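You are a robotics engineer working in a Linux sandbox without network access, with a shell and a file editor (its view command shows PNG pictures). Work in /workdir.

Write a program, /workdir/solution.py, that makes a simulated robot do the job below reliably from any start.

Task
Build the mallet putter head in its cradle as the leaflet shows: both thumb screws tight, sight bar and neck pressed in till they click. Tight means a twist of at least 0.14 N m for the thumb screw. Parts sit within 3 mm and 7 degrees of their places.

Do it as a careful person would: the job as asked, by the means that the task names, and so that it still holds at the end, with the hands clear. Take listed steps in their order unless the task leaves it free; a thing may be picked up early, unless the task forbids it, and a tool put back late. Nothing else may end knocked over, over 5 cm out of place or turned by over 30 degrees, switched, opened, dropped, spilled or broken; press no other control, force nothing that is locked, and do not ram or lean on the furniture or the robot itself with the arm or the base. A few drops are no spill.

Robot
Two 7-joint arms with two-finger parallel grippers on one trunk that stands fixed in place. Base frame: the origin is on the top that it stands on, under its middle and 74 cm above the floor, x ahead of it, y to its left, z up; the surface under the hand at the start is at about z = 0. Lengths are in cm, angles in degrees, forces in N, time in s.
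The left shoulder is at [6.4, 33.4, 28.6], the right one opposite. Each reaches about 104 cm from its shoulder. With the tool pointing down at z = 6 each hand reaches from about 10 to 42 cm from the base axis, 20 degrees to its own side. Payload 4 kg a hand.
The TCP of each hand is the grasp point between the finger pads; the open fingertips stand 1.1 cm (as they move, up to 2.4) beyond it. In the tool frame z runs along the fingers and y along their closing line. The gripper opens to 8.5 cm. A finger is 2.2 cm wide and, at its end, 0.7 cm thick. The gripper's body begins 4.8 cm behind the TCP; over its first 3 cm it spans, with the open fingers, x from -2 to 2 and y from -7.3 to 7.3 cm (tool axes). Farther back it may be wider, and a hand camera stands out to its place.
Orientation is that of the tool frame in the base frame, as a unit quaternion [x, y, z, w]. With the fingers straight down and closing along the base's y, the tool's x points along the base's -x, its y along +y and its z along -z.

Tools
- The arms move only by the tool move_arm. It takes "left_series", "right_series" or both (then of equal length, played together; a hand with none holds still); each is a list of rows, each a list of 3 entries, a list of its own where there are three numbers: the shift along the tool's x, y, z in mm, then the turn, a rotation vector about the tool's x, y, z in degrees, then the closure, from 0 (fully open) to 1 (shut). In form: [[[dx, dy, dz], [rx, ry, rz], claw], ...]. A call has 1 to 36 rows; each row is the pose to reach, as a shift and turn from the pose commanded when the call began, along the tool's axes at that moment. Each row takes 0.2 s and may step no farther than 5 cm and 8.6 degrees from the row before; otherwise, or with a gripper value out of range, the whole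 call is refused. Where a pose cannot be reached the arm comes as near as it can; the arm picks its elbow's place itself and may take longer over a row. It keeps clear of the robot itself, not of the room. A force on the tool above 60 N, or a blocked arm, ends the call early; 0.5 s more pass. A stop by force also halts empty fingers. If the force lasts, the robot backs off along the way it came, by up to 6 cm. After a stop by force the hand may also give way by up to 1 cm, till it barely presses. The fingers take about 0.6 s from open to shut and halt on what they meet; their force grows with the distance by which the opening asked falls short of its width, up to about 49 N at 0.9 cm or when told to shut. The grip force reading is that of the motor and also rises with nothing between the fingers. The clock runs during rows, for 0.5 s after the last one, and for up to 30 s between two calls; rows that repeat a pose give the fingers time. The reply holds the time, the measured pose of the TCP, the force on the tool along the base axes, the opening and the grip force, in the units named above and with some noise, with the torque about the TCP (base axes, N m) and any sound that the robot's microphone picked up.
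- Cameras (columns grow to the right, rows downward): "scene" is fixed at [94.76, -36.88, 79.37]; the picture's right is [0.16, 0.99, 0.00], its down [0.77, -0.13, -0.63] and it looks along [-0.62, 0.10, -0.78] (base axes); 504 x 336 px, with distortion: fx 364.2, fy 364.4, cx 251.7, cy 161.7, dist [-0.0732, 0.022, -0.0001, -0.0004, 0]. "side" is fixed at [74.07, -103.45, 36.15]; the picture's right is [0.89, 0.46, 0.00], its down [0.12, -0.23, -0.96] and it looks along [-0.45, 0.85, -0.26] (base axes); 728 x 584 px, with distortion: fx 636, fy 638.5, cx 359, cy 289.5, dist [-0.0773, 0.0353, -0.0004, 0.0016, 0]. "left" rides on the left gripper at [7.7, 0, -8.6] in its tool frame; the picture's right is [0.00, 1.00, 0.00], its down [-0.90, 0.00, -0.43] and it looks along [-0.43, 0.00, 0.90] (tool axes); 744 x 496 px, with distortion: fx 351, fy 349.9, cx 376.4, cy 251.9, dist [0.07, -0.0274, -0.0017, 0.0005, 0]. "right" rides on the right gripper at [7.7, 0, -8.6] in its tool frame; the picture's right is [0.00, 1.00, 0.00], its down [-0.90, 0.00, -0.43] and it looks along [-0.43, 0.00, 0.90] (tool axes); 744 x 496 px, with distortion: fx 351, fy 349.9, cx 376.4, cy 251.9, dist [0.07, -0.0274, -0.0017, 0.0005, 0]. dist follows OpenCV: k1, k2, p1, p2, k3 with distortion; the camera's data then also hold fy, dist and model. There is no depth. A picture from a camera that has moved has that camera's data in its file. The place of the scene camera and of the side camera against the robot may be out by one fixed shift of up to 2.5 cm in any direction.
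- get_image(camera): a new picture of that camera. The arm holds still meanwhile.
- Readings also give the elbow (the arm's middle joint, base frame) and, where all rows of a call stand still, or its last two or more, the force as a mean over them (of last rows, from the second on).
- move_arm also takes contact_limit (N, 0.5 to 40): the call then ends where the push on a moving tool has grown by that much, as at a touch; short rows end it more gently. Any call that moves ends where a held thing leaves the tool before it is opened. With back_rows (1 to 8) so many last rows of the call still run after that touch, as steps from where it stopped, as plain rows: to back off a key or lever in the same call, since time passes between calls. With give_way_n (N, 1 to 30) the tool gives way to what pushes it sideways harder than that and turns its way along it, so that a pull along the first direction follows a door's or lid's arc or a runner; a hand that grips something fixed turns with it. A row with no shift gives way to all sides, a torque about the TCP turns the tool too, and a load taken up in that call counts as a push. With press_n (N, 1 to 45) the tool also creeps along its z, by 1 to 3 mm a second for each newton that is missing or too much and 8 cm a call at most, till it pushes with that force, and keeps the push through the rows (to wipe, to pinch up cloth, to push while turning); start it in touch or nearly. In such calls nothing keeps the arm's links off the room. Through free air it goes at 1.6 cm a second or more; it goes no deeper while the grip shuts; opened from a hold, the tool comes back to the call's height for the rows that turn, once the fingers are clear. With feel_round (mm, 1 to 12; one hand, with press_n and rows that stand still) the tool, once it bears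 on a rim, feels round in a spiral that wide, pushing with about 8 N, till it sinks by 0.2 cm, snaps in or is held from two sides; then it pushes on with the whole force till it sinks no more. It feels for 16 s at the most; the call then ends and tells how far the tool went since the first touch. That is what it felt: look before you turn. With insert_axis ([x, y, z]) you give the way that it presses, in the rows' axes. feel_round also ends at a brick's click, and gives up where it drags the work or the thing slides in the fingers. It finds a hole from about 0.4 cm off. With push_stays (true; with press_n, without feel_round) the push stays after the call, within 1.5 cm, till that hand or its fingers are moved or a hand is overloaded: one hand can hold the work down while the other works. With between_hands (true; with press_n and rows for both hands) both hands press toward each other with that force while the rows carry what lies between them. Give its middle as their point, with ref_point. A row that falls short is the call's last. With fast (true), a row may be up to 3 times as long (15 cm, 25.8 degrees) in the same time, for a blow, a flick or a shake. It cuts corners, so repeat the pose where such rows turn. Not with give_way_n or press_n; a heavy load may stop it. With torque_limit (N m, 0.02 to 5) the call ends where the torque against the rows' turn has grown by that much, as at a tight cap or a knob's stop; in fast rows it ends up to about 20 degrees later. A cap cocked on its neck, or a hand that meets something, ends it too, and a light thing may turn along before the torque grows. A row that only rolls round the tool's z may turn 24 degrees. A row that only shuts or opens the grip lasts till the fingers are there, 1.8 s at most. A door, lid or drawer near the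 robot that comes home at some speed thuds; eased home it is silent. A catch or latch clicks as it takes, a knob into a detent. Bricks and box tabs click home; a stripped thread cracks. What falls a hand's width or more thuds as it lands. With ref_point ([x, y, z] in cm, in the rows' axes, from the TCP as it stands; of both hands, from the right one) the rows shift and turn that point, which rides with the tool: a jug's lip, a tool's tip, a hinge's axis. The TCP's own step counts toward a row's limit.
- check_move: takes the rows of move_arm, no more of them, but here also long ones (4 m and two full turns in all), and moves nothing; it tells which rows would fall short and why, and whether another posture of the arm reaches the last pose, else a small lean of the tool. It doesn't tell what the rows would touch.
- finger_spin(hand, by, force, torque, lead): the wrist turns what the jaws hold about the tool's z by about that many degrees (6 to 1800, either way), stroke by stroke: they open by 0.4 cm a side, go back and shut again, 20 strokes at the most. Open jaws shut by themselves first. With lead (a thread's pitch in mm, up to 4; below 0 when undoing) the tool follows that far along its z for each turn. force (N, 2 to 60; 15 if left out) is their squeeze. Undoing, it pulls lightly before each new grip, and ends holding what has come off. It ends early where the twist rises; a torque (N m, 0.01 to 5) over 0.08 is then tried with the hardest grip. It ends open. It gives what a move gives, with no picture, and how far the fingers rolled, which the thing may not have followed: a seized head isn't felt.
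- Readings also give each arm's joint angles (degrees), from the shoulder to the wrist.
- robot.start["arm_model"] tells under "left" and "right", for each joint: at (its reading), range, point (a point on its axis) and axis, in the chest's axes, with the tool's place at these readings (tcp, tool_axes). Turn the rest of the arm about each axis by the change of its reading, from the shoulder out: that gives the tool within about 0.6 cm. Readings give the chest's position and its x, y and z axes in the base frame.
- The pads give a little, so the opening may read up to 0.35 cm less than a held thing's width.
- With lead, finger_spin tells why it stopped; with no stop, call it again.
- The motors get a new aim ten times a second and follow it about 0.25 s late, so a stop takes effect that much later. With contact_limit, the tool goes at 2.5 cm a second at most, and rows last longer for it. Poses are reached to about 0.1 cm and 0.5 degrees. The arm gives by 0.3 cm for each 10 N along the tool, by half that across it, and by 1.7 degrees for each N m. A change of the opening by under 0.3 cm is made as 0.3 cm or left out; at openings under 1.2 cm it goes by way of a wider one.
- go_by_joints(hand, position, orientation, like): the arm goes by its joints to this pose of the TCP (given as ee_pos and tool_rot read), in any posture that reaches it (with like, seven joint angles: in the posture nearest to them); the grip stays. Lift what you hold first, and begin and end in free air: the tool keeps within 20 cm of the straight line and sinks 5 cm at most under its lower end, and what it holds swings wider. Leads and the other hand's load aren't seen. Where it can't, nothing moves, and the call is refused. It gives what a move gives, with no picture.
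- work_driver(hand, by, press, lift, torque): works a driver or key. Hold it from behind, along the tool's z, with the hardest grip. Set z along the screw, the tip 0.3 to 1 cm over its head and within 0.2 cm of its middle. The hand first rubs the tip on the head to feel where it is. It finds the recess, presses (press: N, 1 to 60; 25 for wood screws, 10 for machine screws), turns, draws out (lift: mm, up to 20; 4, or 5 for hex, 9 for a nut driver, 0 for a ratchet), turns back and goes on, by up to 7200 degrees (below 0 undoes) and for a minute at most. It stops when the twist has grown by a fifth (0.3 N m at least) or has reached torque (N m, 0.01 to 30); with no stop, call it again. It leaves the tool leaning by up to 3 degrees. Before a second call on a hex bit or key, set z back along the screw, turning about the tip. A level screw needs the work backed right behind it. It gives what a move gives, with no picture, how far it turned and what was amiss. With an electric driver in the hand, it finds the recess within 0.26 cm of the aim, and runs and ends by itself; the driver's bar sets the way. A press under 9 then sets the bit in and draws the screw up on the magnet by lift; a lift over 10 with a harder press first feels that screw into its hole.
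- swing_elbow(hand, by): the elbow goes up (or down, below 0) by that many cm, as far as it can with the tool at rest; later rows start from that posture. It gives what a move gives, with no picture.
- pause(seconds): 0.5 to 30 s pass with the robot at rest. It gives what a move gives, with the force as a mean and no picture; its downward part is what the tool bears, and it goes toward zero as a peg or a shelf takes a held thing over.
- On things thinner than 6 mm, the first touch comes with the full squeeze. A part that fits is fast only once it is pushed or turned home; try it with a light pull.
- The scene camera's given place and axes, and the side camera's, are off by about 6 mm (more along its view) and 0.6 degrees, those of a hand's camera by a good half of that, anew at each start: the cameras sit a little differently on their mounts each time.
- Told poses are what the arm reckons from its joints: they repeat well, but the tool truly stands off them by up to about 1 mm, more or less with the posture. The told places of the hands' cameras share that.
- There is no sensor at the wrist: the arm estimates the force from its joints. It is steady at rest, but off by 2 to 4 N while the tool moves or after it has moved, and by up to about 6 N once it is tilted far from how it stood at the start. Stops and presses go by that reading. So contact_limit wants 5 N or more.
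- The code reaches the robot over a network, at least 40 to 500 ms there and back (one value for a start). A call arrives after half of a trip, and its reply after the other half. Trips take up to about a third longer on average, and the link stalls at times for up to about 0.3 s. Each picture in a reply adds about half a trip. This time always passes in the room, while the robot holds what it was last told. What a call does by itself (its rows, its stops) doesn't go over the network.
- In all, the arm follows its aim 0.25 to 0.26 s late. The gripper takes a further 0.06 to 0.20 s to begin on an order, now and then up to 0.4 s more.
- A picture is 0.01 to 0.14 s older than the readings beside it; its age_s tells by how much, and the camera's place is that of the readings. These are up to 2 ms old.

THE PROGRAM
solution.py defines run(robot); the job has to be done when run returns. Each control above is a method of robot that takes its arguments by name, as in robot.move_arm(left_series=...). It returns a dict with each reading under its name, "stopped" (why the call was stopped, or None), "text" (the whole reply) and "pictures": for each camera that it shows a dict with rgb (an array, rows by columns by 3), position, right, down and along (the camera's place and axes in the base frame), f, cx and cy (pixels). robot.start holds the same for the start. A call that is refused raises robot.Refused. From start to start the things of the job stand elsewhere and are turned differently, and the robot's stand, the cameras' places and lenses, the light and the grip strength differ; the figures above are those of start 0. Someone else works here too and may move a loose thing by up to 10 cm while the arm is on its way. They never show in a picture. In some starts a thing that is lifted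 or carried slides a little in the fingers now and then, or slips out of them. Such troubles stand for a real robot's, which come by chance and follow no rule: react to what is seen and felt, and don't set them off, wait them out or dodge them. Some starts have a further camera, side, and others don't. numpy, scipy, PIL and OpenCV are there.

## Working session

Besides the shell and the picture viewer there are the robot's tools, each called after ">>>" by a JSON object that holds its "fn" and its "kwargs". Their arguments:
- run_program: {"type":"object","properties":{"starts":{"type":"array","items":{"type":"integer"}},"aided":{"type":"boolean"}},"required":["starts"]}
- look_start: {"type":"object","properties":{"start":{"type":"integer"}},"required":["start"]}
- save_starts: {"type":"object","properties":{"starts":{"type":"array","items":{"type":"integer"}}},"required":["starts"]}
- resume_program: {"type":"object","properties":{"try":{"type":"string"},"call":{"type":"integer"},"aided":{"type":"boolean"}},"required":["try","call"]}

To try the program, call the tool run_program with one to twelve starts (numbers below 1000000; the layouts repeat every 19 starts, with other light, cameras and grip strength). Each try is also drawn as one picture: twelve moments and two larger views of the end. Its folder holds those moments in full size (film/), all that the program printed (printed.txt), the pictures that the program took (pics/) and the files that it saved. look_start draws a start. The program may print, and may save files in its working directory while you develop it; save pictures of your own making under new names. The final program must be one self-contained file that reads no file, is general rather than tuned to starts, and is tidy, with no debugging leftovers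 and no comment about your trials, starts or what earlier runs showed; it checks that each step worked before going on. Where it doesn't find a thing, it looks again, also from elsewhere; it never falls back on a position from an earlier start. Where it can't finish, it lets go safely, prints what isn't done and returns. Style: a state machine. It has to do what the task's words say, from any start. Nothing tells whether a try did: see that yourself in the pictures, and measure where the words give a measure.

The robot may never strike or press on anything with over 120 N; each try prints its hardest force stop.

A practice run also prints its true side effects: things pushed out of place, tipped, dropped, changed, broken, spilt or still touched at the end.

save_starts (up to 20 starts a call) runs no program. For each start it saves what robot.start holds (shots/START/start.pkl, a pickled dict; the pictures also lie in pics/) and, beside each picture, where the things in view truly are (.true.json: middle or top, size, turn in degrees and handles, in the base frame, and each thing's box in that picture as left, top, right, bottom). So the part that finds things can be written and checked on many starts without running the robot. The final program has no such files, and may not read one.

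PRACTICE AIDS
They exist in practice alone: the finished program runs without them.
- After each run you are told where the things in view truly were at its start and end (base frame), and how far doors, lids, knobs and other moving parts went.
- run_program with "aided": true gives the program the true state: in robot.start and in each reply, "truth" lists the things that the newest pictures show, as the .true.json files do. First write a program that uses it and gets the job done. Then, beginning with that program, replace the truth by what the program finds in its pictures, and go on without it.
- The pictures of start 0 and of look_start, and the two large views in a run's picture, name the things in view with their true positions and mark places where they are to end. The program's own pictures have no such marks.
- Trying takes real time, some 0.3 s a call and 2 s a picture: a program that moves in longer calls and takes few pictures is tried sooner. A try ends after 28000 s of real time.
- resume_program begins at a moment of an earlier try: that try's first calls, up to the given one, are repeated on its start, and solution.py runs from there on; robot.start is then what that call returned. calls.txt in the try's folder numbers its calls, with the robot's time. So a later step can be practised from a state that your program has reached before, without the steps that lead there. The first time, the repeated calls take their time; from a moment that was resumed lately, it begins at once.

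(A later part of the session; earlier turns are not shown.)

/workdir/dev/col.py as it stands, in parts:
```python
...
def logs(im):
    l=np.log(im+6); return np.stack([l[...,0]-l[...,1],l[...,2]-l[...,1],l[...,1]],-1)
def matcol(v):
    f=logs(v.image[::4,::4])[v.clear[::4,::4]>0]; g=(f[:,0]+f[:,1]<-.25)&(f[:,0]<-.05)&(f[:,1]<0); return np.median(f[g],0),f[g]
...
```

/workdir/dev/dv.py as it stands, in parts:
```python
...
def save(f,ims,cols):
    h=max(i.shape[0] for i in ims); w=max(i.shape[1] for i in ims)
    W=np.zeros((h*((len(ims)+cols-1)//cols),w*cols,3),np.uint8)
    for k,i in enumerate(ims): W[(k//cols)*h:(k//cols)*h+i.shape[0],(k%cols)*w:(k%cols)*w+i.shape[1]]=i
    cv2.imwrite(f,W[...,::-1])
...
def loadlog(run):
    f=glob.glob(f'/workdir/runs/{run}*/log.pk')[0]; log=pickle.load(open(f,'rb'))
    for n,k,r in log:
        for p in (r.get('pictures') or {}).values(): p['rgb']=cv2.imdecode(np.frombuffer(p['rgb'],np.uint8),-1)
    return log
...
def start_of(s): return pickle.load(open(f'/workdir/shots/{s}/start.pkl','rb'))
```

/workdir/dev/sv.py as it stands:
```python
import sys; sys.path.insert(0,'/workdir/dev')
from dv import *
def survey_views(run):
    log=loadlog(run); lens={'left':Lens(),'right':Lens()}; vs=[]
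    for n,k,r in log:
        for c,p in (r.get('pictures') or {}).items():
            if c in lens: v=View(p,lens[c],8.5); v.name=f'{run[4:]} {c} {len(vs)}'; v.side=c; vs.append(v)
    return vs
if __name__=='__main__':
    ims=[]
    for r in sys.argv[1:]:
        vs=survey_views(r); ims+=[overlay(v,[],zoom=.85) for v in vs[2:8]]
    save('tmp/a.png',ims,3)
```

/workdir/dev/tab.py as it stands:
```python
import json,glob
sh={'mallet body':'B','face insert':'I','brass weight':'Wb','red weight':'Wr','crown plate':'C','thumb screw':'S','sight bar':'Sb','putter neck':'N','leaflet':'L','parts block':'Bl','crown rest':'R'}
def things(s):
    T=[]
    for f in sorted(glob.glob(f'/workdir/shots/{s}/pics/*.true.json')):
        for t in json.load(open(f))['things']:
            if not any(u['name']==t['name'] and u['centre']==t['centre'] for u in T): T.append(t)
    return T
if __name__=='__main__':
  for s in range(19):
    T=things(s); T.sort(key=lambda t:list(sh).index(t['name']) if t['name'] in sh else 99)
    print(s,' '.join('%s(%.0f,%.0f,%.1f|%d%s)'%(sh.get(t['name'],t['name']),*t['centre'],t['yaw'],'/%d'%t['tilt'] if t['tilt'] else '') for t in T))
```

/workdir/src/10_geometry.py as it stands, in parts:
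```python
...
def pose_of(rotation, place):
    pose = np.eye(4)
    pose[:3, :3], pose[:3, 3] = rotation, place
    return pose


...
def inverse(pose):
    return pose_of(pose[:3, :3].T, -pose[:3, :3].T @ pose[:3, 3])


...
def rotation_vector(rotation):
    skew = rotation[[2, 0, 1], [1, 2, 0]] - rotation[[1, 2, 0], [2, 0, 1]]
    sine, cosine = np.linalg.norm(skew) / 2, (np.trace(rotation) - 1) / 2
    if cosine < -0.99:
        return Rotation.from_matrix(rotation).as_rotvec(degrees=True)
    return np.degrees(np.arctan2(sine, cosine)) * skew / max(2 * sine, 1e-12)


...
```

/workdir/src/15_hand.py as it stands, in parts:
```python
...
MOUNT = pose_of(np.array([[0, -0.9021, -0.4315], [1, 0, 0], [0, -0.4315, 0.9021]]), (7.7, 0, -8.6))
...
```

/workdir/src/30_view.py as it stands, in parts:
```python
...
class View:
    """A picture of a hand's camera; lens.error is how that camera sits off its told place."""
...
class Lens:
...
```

View /workdir/tmp/a.png

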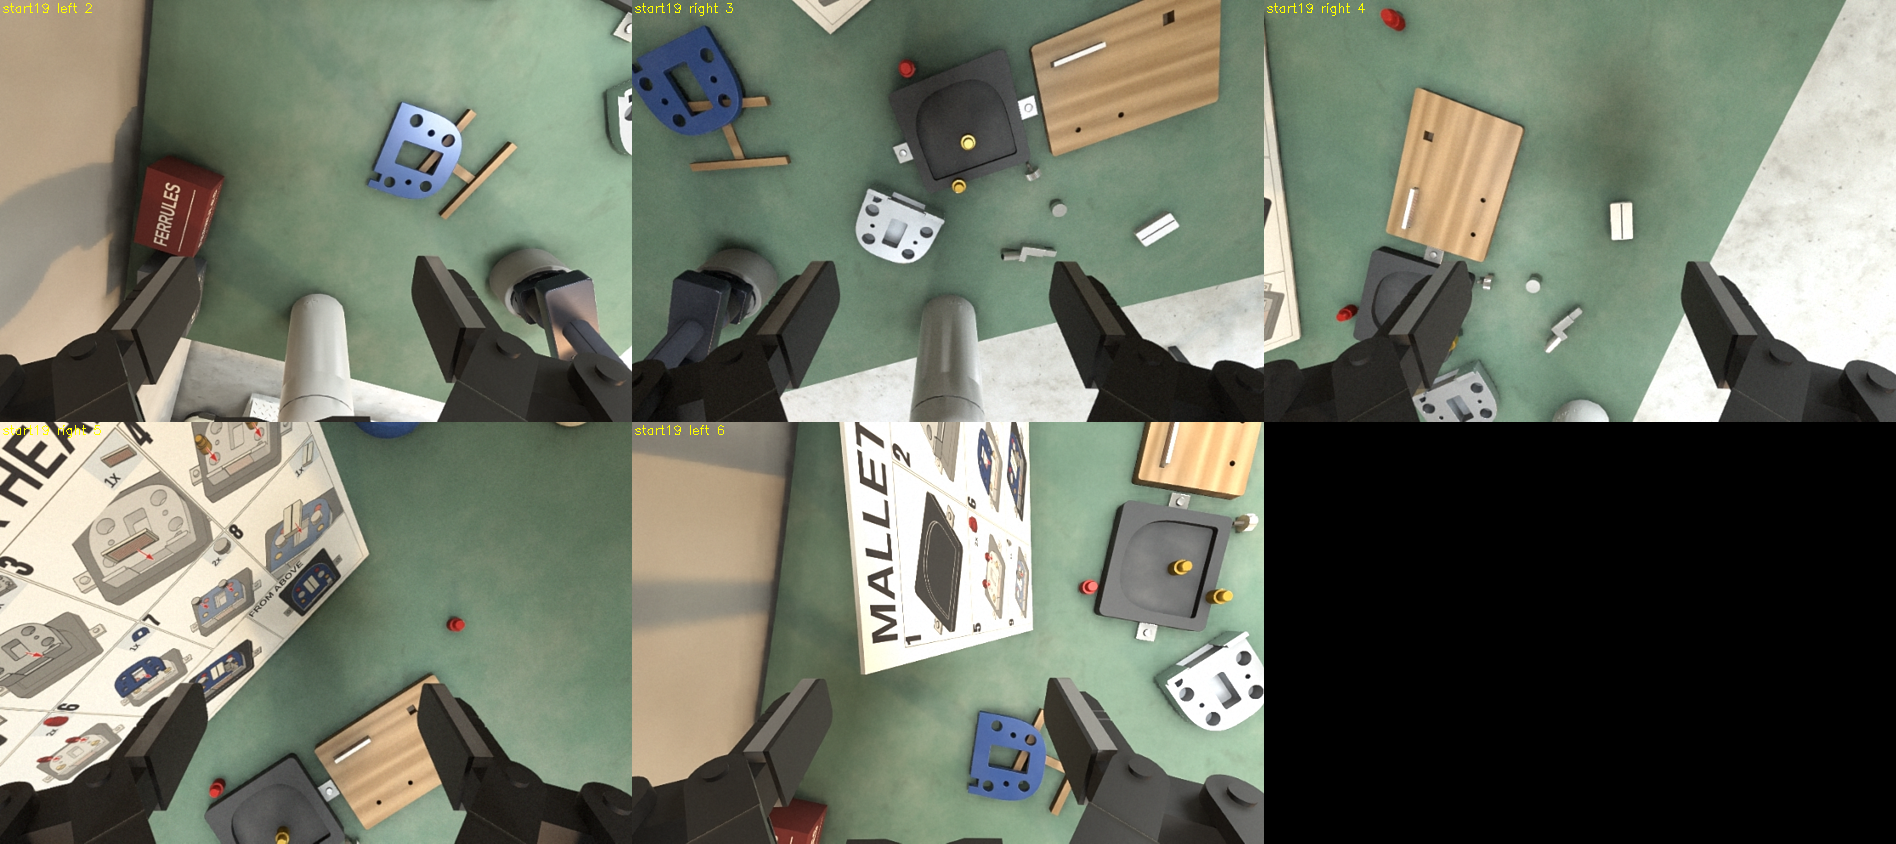

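```bash
cd /workdir && cat > dev/q1.py <<'E'
import sys; sys.path.insert(0,'/workdir/dev')
from col import *
for s in (0,1,2,3,7,12,1007,500003):
    st=start_of(s)
    for side in('left','right'):
        v=View(st['pictures'][side],Lens(),8.5); T=pose_of(Rotation.from_quat(st[side+'_tool_rot']).as_matrix(),st[side+'_ee_pos'])
        M=inverse(MOUNT)@inverse(T)@v.told; print(s,side,M[:3,3],rotation_vector(M[:3,:3]),v.rgb.shape,v.focal,st[side+'_tool_rot'] if s==0 else '')
COL={"mat":[(0,0)],"grey":[(0.13,0.14),(0.18,0.07),(0.08,0.2)],"wood":[(0.34,-0.15),(0.27,-0.06)],"brass":[(0.35,-0.68),(0.25,-0.45),(0.12,-0.3)],"red":[(0.65,0.05),(1.2,0.05)],"blue":[(-0.15,0.58),(0,0.38)]}
pal=np.array([(0,110,0),(200,200,200),(200,120,60),(255,230,0),(255,0,0),(40,40,255)])
ims=[]
for s,i in((19,3),(21,3),(22,3),(23,3),(26,3),(27,3),(31,3),(24,3)):
    v=survey_views(f'008_start{s}')[i]; m,_=matcol(v); F=logs(cv2.GaussianBlur(v.image,(0,0),.8))-m
    lab=np.argmin([np.min([np.hypot(F[...,0]-a,F[...,1]-b) for a,b in ps],0) for ps in COL.values()],0)
    im=pal[lab].astype(float); g=lab==1; im[g]=np.clip(130+F[...,2][g]*170,30,255)[:,None]
    ims+=[v.rgb[:330,130:610],im.astype(np.uint8)[:330,130:610]]
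save('tmp/a.png',ims,4)
E
python3 dev/q1.py
```

```text
0 left [ 0.035  0.057 -0.034] [ 0.115 -0.053 -0.075] (496, 744, 3) [351.  349.9] [0.001, 1.0, 0.0, 0.001]
0 right [-0.05   0.053 -0.025] [ 0.135 -0.074 -0.086] (496, 744, 3) [351.  349.9] [0.0, 1.0, 0.0, 0.001]
1 left [ 0.01   0.036 -0.005] [ 0.046 -0.061  0.044] (496, 744, 3) [351.  349.9] 
1 right [-0.06   0.04   0.008] [ 0.067 -0.058  0.029] (496, 744, 3) [351.  349.9] 
2 left [ 0.02   0.017 -0.036] [ 0.128  0.016 -0.033] (496, 744, 3) [351.  349.9] 
2 right [-0.067  0.085 -0.021] [0.165 0.109 0.014] (496, 744, 3) [351.  349.9] 
3 left [ 0.06   0.031 -0.018] [ 0.102  0.076 -0.016] (496, 744, 3) [351.  349.9] 
3 right [-0.055  0.022  0.006] [ 0.008  0.009 -0.022] (496, 744, 3) [351.  349.9] 
7 left [ 0.01   0.009 -0.018] [ 0.033 -0.054 -0.031] (496, 744, 3) [351.  349.9] 
7 right [-0.06   0.049 -0.01 ] [ 0.008 -0.036  0.003] (496, 744, 3) [351.  349.9] 
12 left [ 0.02   0.036 -0.005] [ 0.072 -0.126  0.107] (496, 744, 3) [351.  349.9] 
12 right [-0.05   0.058 -0.005] [ 0.069 -0.122  0.074] (496, 744, 3) [351.  349.9] 
1007 left [ 0.015  0.018 -0.014] [-0.026  0.061 -0.022] (496, 744, 3) [351.  349.9] 
1007 right [-0.04   0.058 -0.011] [0.045 0.03  0.028] (496, 744, 3) [351.  349.9] 
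500003 left [ 0.02   0.036 -0.005] [ 0.059 -0.04  -0.115] (496, 744, 3) [351.  349.9] 
500003 right [-0.03   0.058 -0.005] [ 0.12  -0.038 -0.098] (496, 744, 3) [351.  349.9] 
```

View /workdir/tmp/a.png

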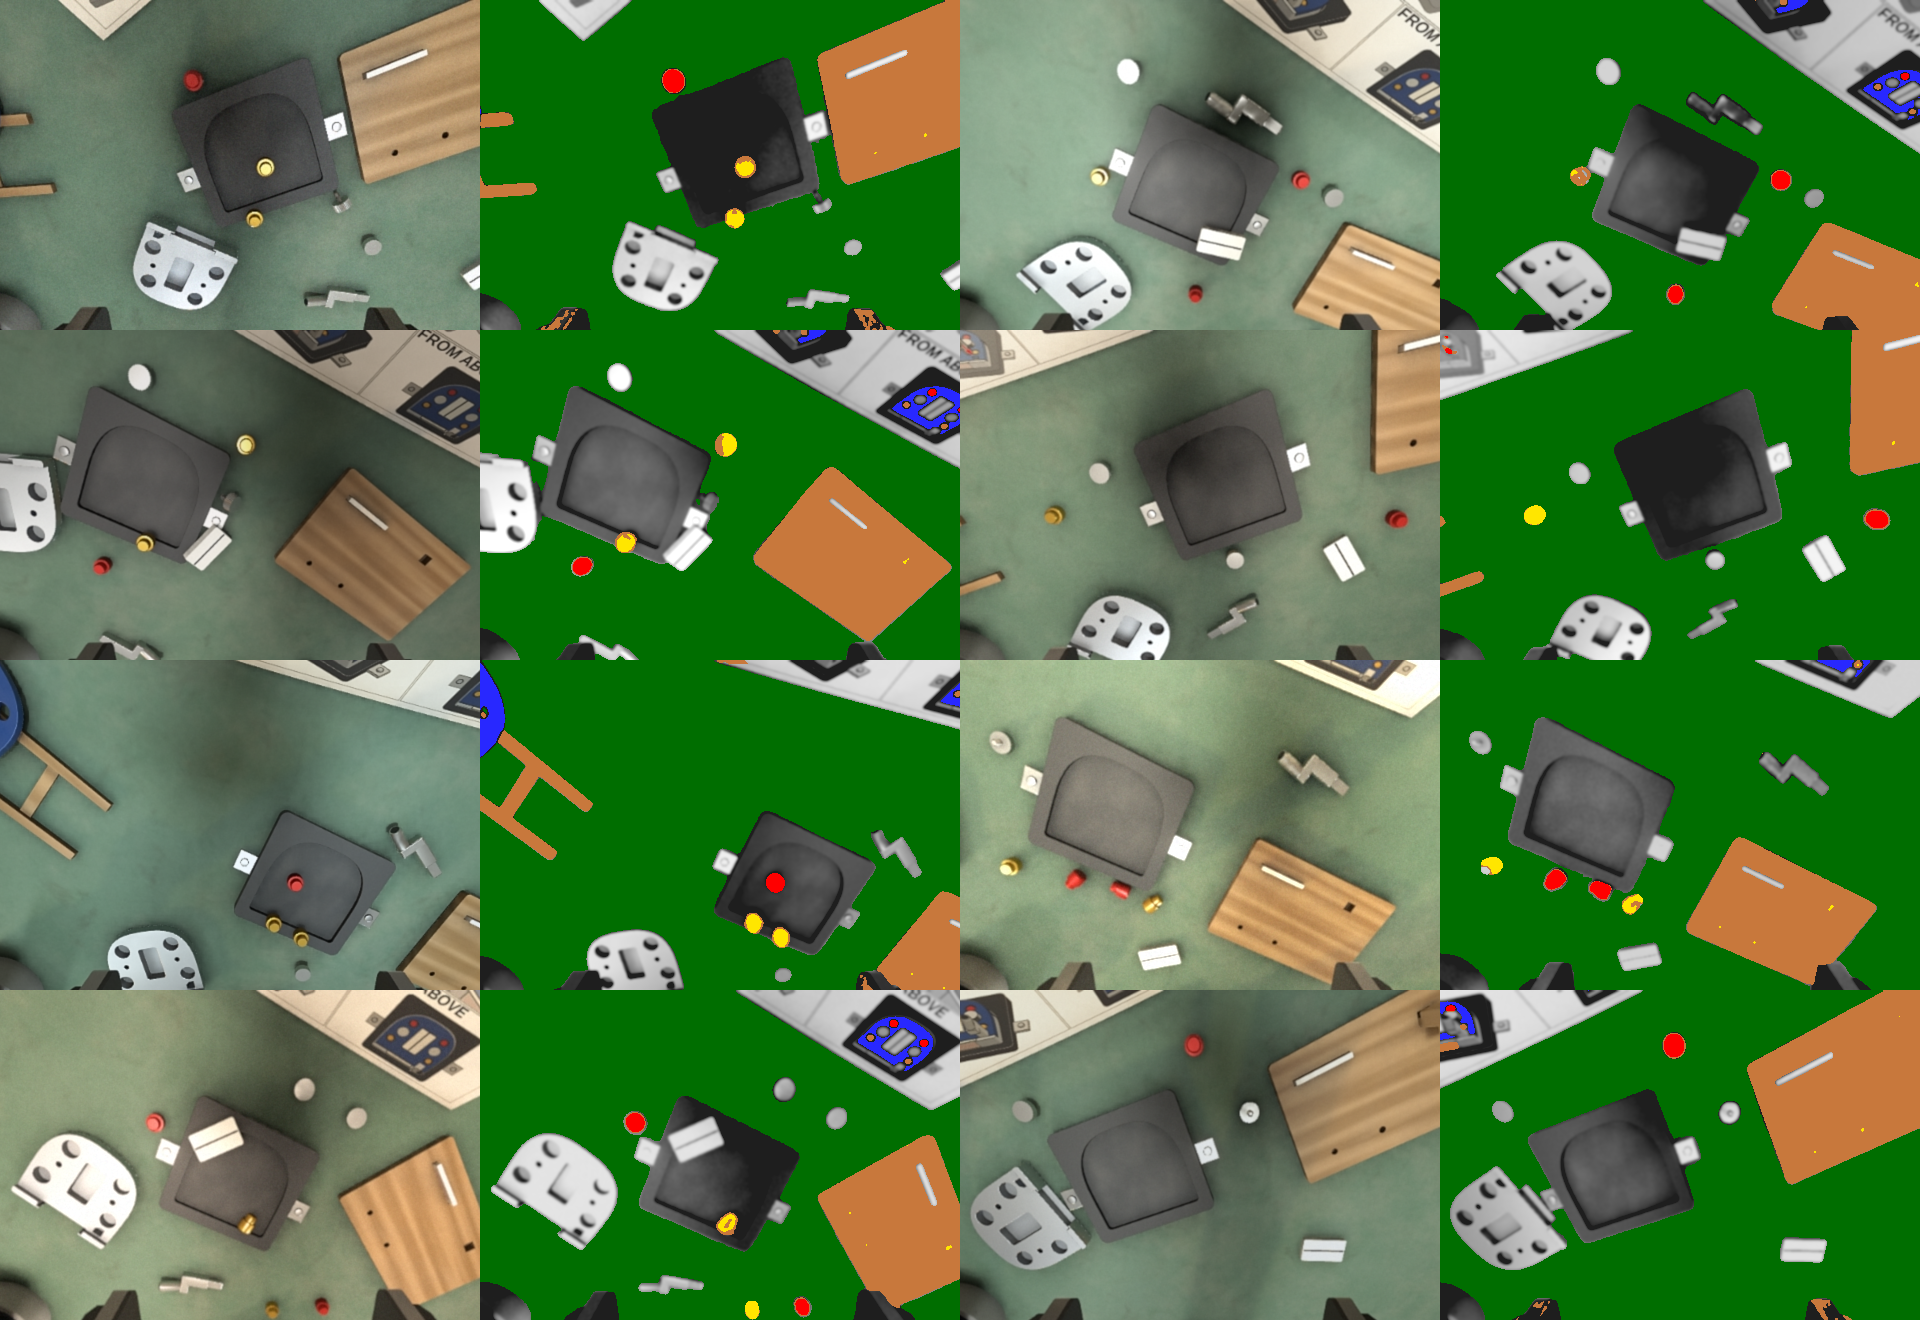

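```bash
cd /workdir && cat > dev/q2.py <<'E'
import sys; sys.path.insert(0,'/workdir/dev')
from dv import *
np.set_printoptions(precision=4)
for run in('008_start19','008_start22'):
  log=loadlog(run); R={}
  for n,k,r in log:
    R.update({a:b for a,b in r.items() if a!='pictures'})
    for c,p in (r.get('pictures') or {}).items():
        if c in('left','right'):
            v=View(p,Lens(),8.5); T=pose_of(Rotation.from_quat(R[c+'_tool_rot']).as_matrix(),R[c+'_ee_pos']); M=inverse(MOUNT)@inverse(T)@v.told
            print(n[:5],c,M[:3,3],rotation_vector(M[:3,:3]),p['position'],p['right'],R[c+'_ee_pos'],R[c+'_tool_rot'])
print(p.keys(),p.get('age_s')); print(log[3][2]['text'])
E
python3 dev/q2.py
```

```text
start right [-0.04    0.0761  0.0031] [ 0.0589  0.036  -0.0489] [ 38.21 -52.42  35.85] [-0.0011  1.      0.0002] [45.84, -52.38, 27.22] [0.0, 1.0, 0.0, 0.0]
start left [ 0.01    0.0447 -0.0008] [ 0.0948 -0.0004 -0.0543] [29.49 -5.95 33.22] [-0.0008  1.     -0.0004] [37.15, -5.96, 24.6] [0.0, 1.0, 0.0, 0.0]
get_i left [ 0.0013  0.0433 -0.0145] [0.1302 0.0186 0.0339] [40.99 16.55 39.57] [-0.4241 -0.9056 -0.0038] [34.07, 19.83, 30.93] [0.976, -0.217, 0.001, -0.002]
get_i right [-0.0255  0.0238 -0.02  ] [-0.0624  0.0087  0.0174] [ 40.98 -16.61  39.72] [ 0.4271 -0.9042 -0.0032] [34.05, -19.88, 31.07] [0.976, 0.219, 0.001, -0.002]
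get_i right [-0.0256  0.0666 -0.0062] [ 0.106   0.0455 -0.014 ] [ 46.9  -52.1   39.97] [-0.4255 -0.905   0.0029] [41.67, -49.69, 29.98] [0.971, -0.217, 0.098, 0.023]
get_i right [ 0.0052  0.0921 -0.0464] [ 0.1313 -0.0226 -0.0238] [ 64.19 -20.51  40.91] [ 0.2072 -0.9783 -0.0005] [60.47, -21.29, 29.99] [0.976, 0.102, 0.191, -0.02]
get_i left [ 0.031   0.0743 -0.0252] [0.1964 0.1114 0.0179] [46.73  4.64 40.84] [-0.5673 -0.8235 -0.0007] [43.51, 6.93, 29.99] [0.938, -0.292, 0.178, 0.054]
start right [-0.04    0.0532 -0.0248] [ 0.1222 -0.0827 -0.0345] [ 43.46 -40.67  39.65] [ 0.0001  1.     -0.0016] [51.14, -40.63, 31.02] [0.0, 1.0, 0.0, 0.001]
start left [ 0.0454  0.0134 -0.0047] [ 0.1334 -0.1267  0.0582] [46.24  6.85 41.19] [-0.0001  1.     -0.0016] [53.93, 6.82, 32.58] [-0.001, 1.0, 0.0, 0.0]
get_i left [0.0499 0.0551 0.0153] [ 0.0468 -0.0673  0.1243] [41.11 16.7  39.65] [-0.4242 -0.9056  0.0058] [34.19, 19.92, 31.03] [0.976, -0.216, 0.0, 0.003]
get_i right [-0.0395  0.0669 -0.0532] [ 0.0751 -0.0358  0.0811] [ 40.95 -16.52  39.63] [ 0.4241 -0.9056  0.004 ] [34.04, -19.85, 30.96] [0.976, 0.218, 0.0, 0.002]
get_i right [-0.0316  0.0851 -0.031 ] [0.1515 0.0696 0.1195] [ 46.88 -52.05  39.97] [-0.4236 -0.9058  0.001 ] [41.71, -49.67, 29.92] [0.971, -0.215, 0.101, 0.022]
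get_i right [-0.0564  0.0169 -0.0298] [-0.0291 -0.0298  0.1042] [46.72 -4.81 40.93] [ 0.5649 -0.8251 -0.0033] [43.52, -7.04, 30.04] [0.938, 0.291, 0.182, -0.058]
get_i left [0.0172 0.0714 0.0038] [0.0865 0.0213 0.0991] [46.94 51.93 40.2 ] [ 0.4212 -0.907  -0.0043] [41.76, 49.59, 30.18] [0.971, 0.215, 0.101, -0.025]
get_i left [ 0.0006  0.0189 -0.0278] [0.0958 0.0908 0.1291] [64.18 20.83 40.92] [-0.2027 -0.9793  0.0014] [60.34, 21.62, 30.04] [0.977, -0.099, 0.189, 0.019]
dict_keys(['position', 'right', 'down', 'along', 'f', 'cx', 'cy', 'fy', 'dist', 'model', 'age_s', 'rgb']) 0.029
time: 5.3
left_ee_pos: [38.9, 17.02, 31.38]
left_tool_rot: [0.858, -0.514, 0.002, -0.001]
left_force: [-1.1, 1.4, 1.2]
left_ft_torque: [-0.27, -0.02, -0.16]
left_opening: 8.51
left_finger_force: 0.2
left_joint angles: [21.4, 8.4, -5.1, 96.2, 0.8, 75.2, 35.2]
left_elbow: [11.91, 31.3, 70.21]
right_ee_pos: [51.13, -40.63, 31.11]
right_tool_rot: [0.0, 1.0, 0.0, 0.001]
right_force: [0.1, 0.0, -0.5]
right_ft_torque: [0.06, 0.04, 0.06]
right_opening: 8.51
right_finger_force: 0.1
right_joint angles: [29.2, 29.3, 64.3, 81.6, -26.3, 85.1, -145.7]
right_elbow: [24.9, -23.51, 65.01]
left joints allow a turn about the tool's z of: [140.0, -210.0]
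chest position: [0.01, 0.01, 28.59]
chest axes: [[1.0, 0.0, 0.0], [0.0, 1.0, 0.0], [0.0, 0.0, 1.0]]
```

```bash
cd /workdir && cat > dev/q2.py <<'E'
import sys; sys.path.insert(0,'/workdir/dev')
from dv import *
np.set_printoptions(precision=4)
D={'left':[],'right':[]}; S={'left':[],'right':[]}
def mount(p,R,c):
    v=View(p,Lens(),8.5); T=pose_of(Rotation.from_quat(R[c+'_tool_rot']).as_matrix(),R[c+'_ee_pos']); M=inverse(T)@v.told
    return np.r_[M[:3,3],rotation_vector(M[:3,:3]@MOUNT[:3,:3].T)]
for f in sorted(glob.glob('runs/008*')):
  log=loadlog(f[5:]); R={}
  for n,k,r in log:
    R.update({a:b for a,b in r.items() if a!='pictures'})
    for c,p in (r.get('pictures') or {}).items():
        if c in D and n!='start': D[c].append(mount(p,R,c))
for s in range(19):
    st=start_of(s)
    for c in S: S[c].append(mount(st['pictures'][c],st,c))
for X in(D,S):
  for c in X: print(c,len(X[c]),np.mean(X[c],0),np.std(X[c],0))
print(np.linalg.norm(MOUNT[:3,:3],axis=0),np.degrees(np.arctan2(.4315,.9021)))
E
python3 dev/q2.py
```

```text
left 24 [ 7.6636  0.0245 -8.6308 -0.0083  0.0733  0.044 ] [0.0378 0.043  0.0228 0.0878 0.0854 0.1459]
right 30 [ 7.6581 -0.0385 -8.6417  0.0161  0.0636  0.0624] [0.0187 0.026  0.022  0.0807 0.0583 0.0716]
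left 19 [ 7.6765  0.0134 -8.6319  0.0315  0.0882  0.0074] [0.0137 0.0197 0.0171 0.0554 0.0383 0.062 ]
right 19 [ 7.6592 -0.0514 -8.6105  0.0166  0.0779  0.0085] [0.0426 0.012  0.0471 0.0641 0.0508 0.0671]
[1. 1. 1.] 25.563111464057428
```

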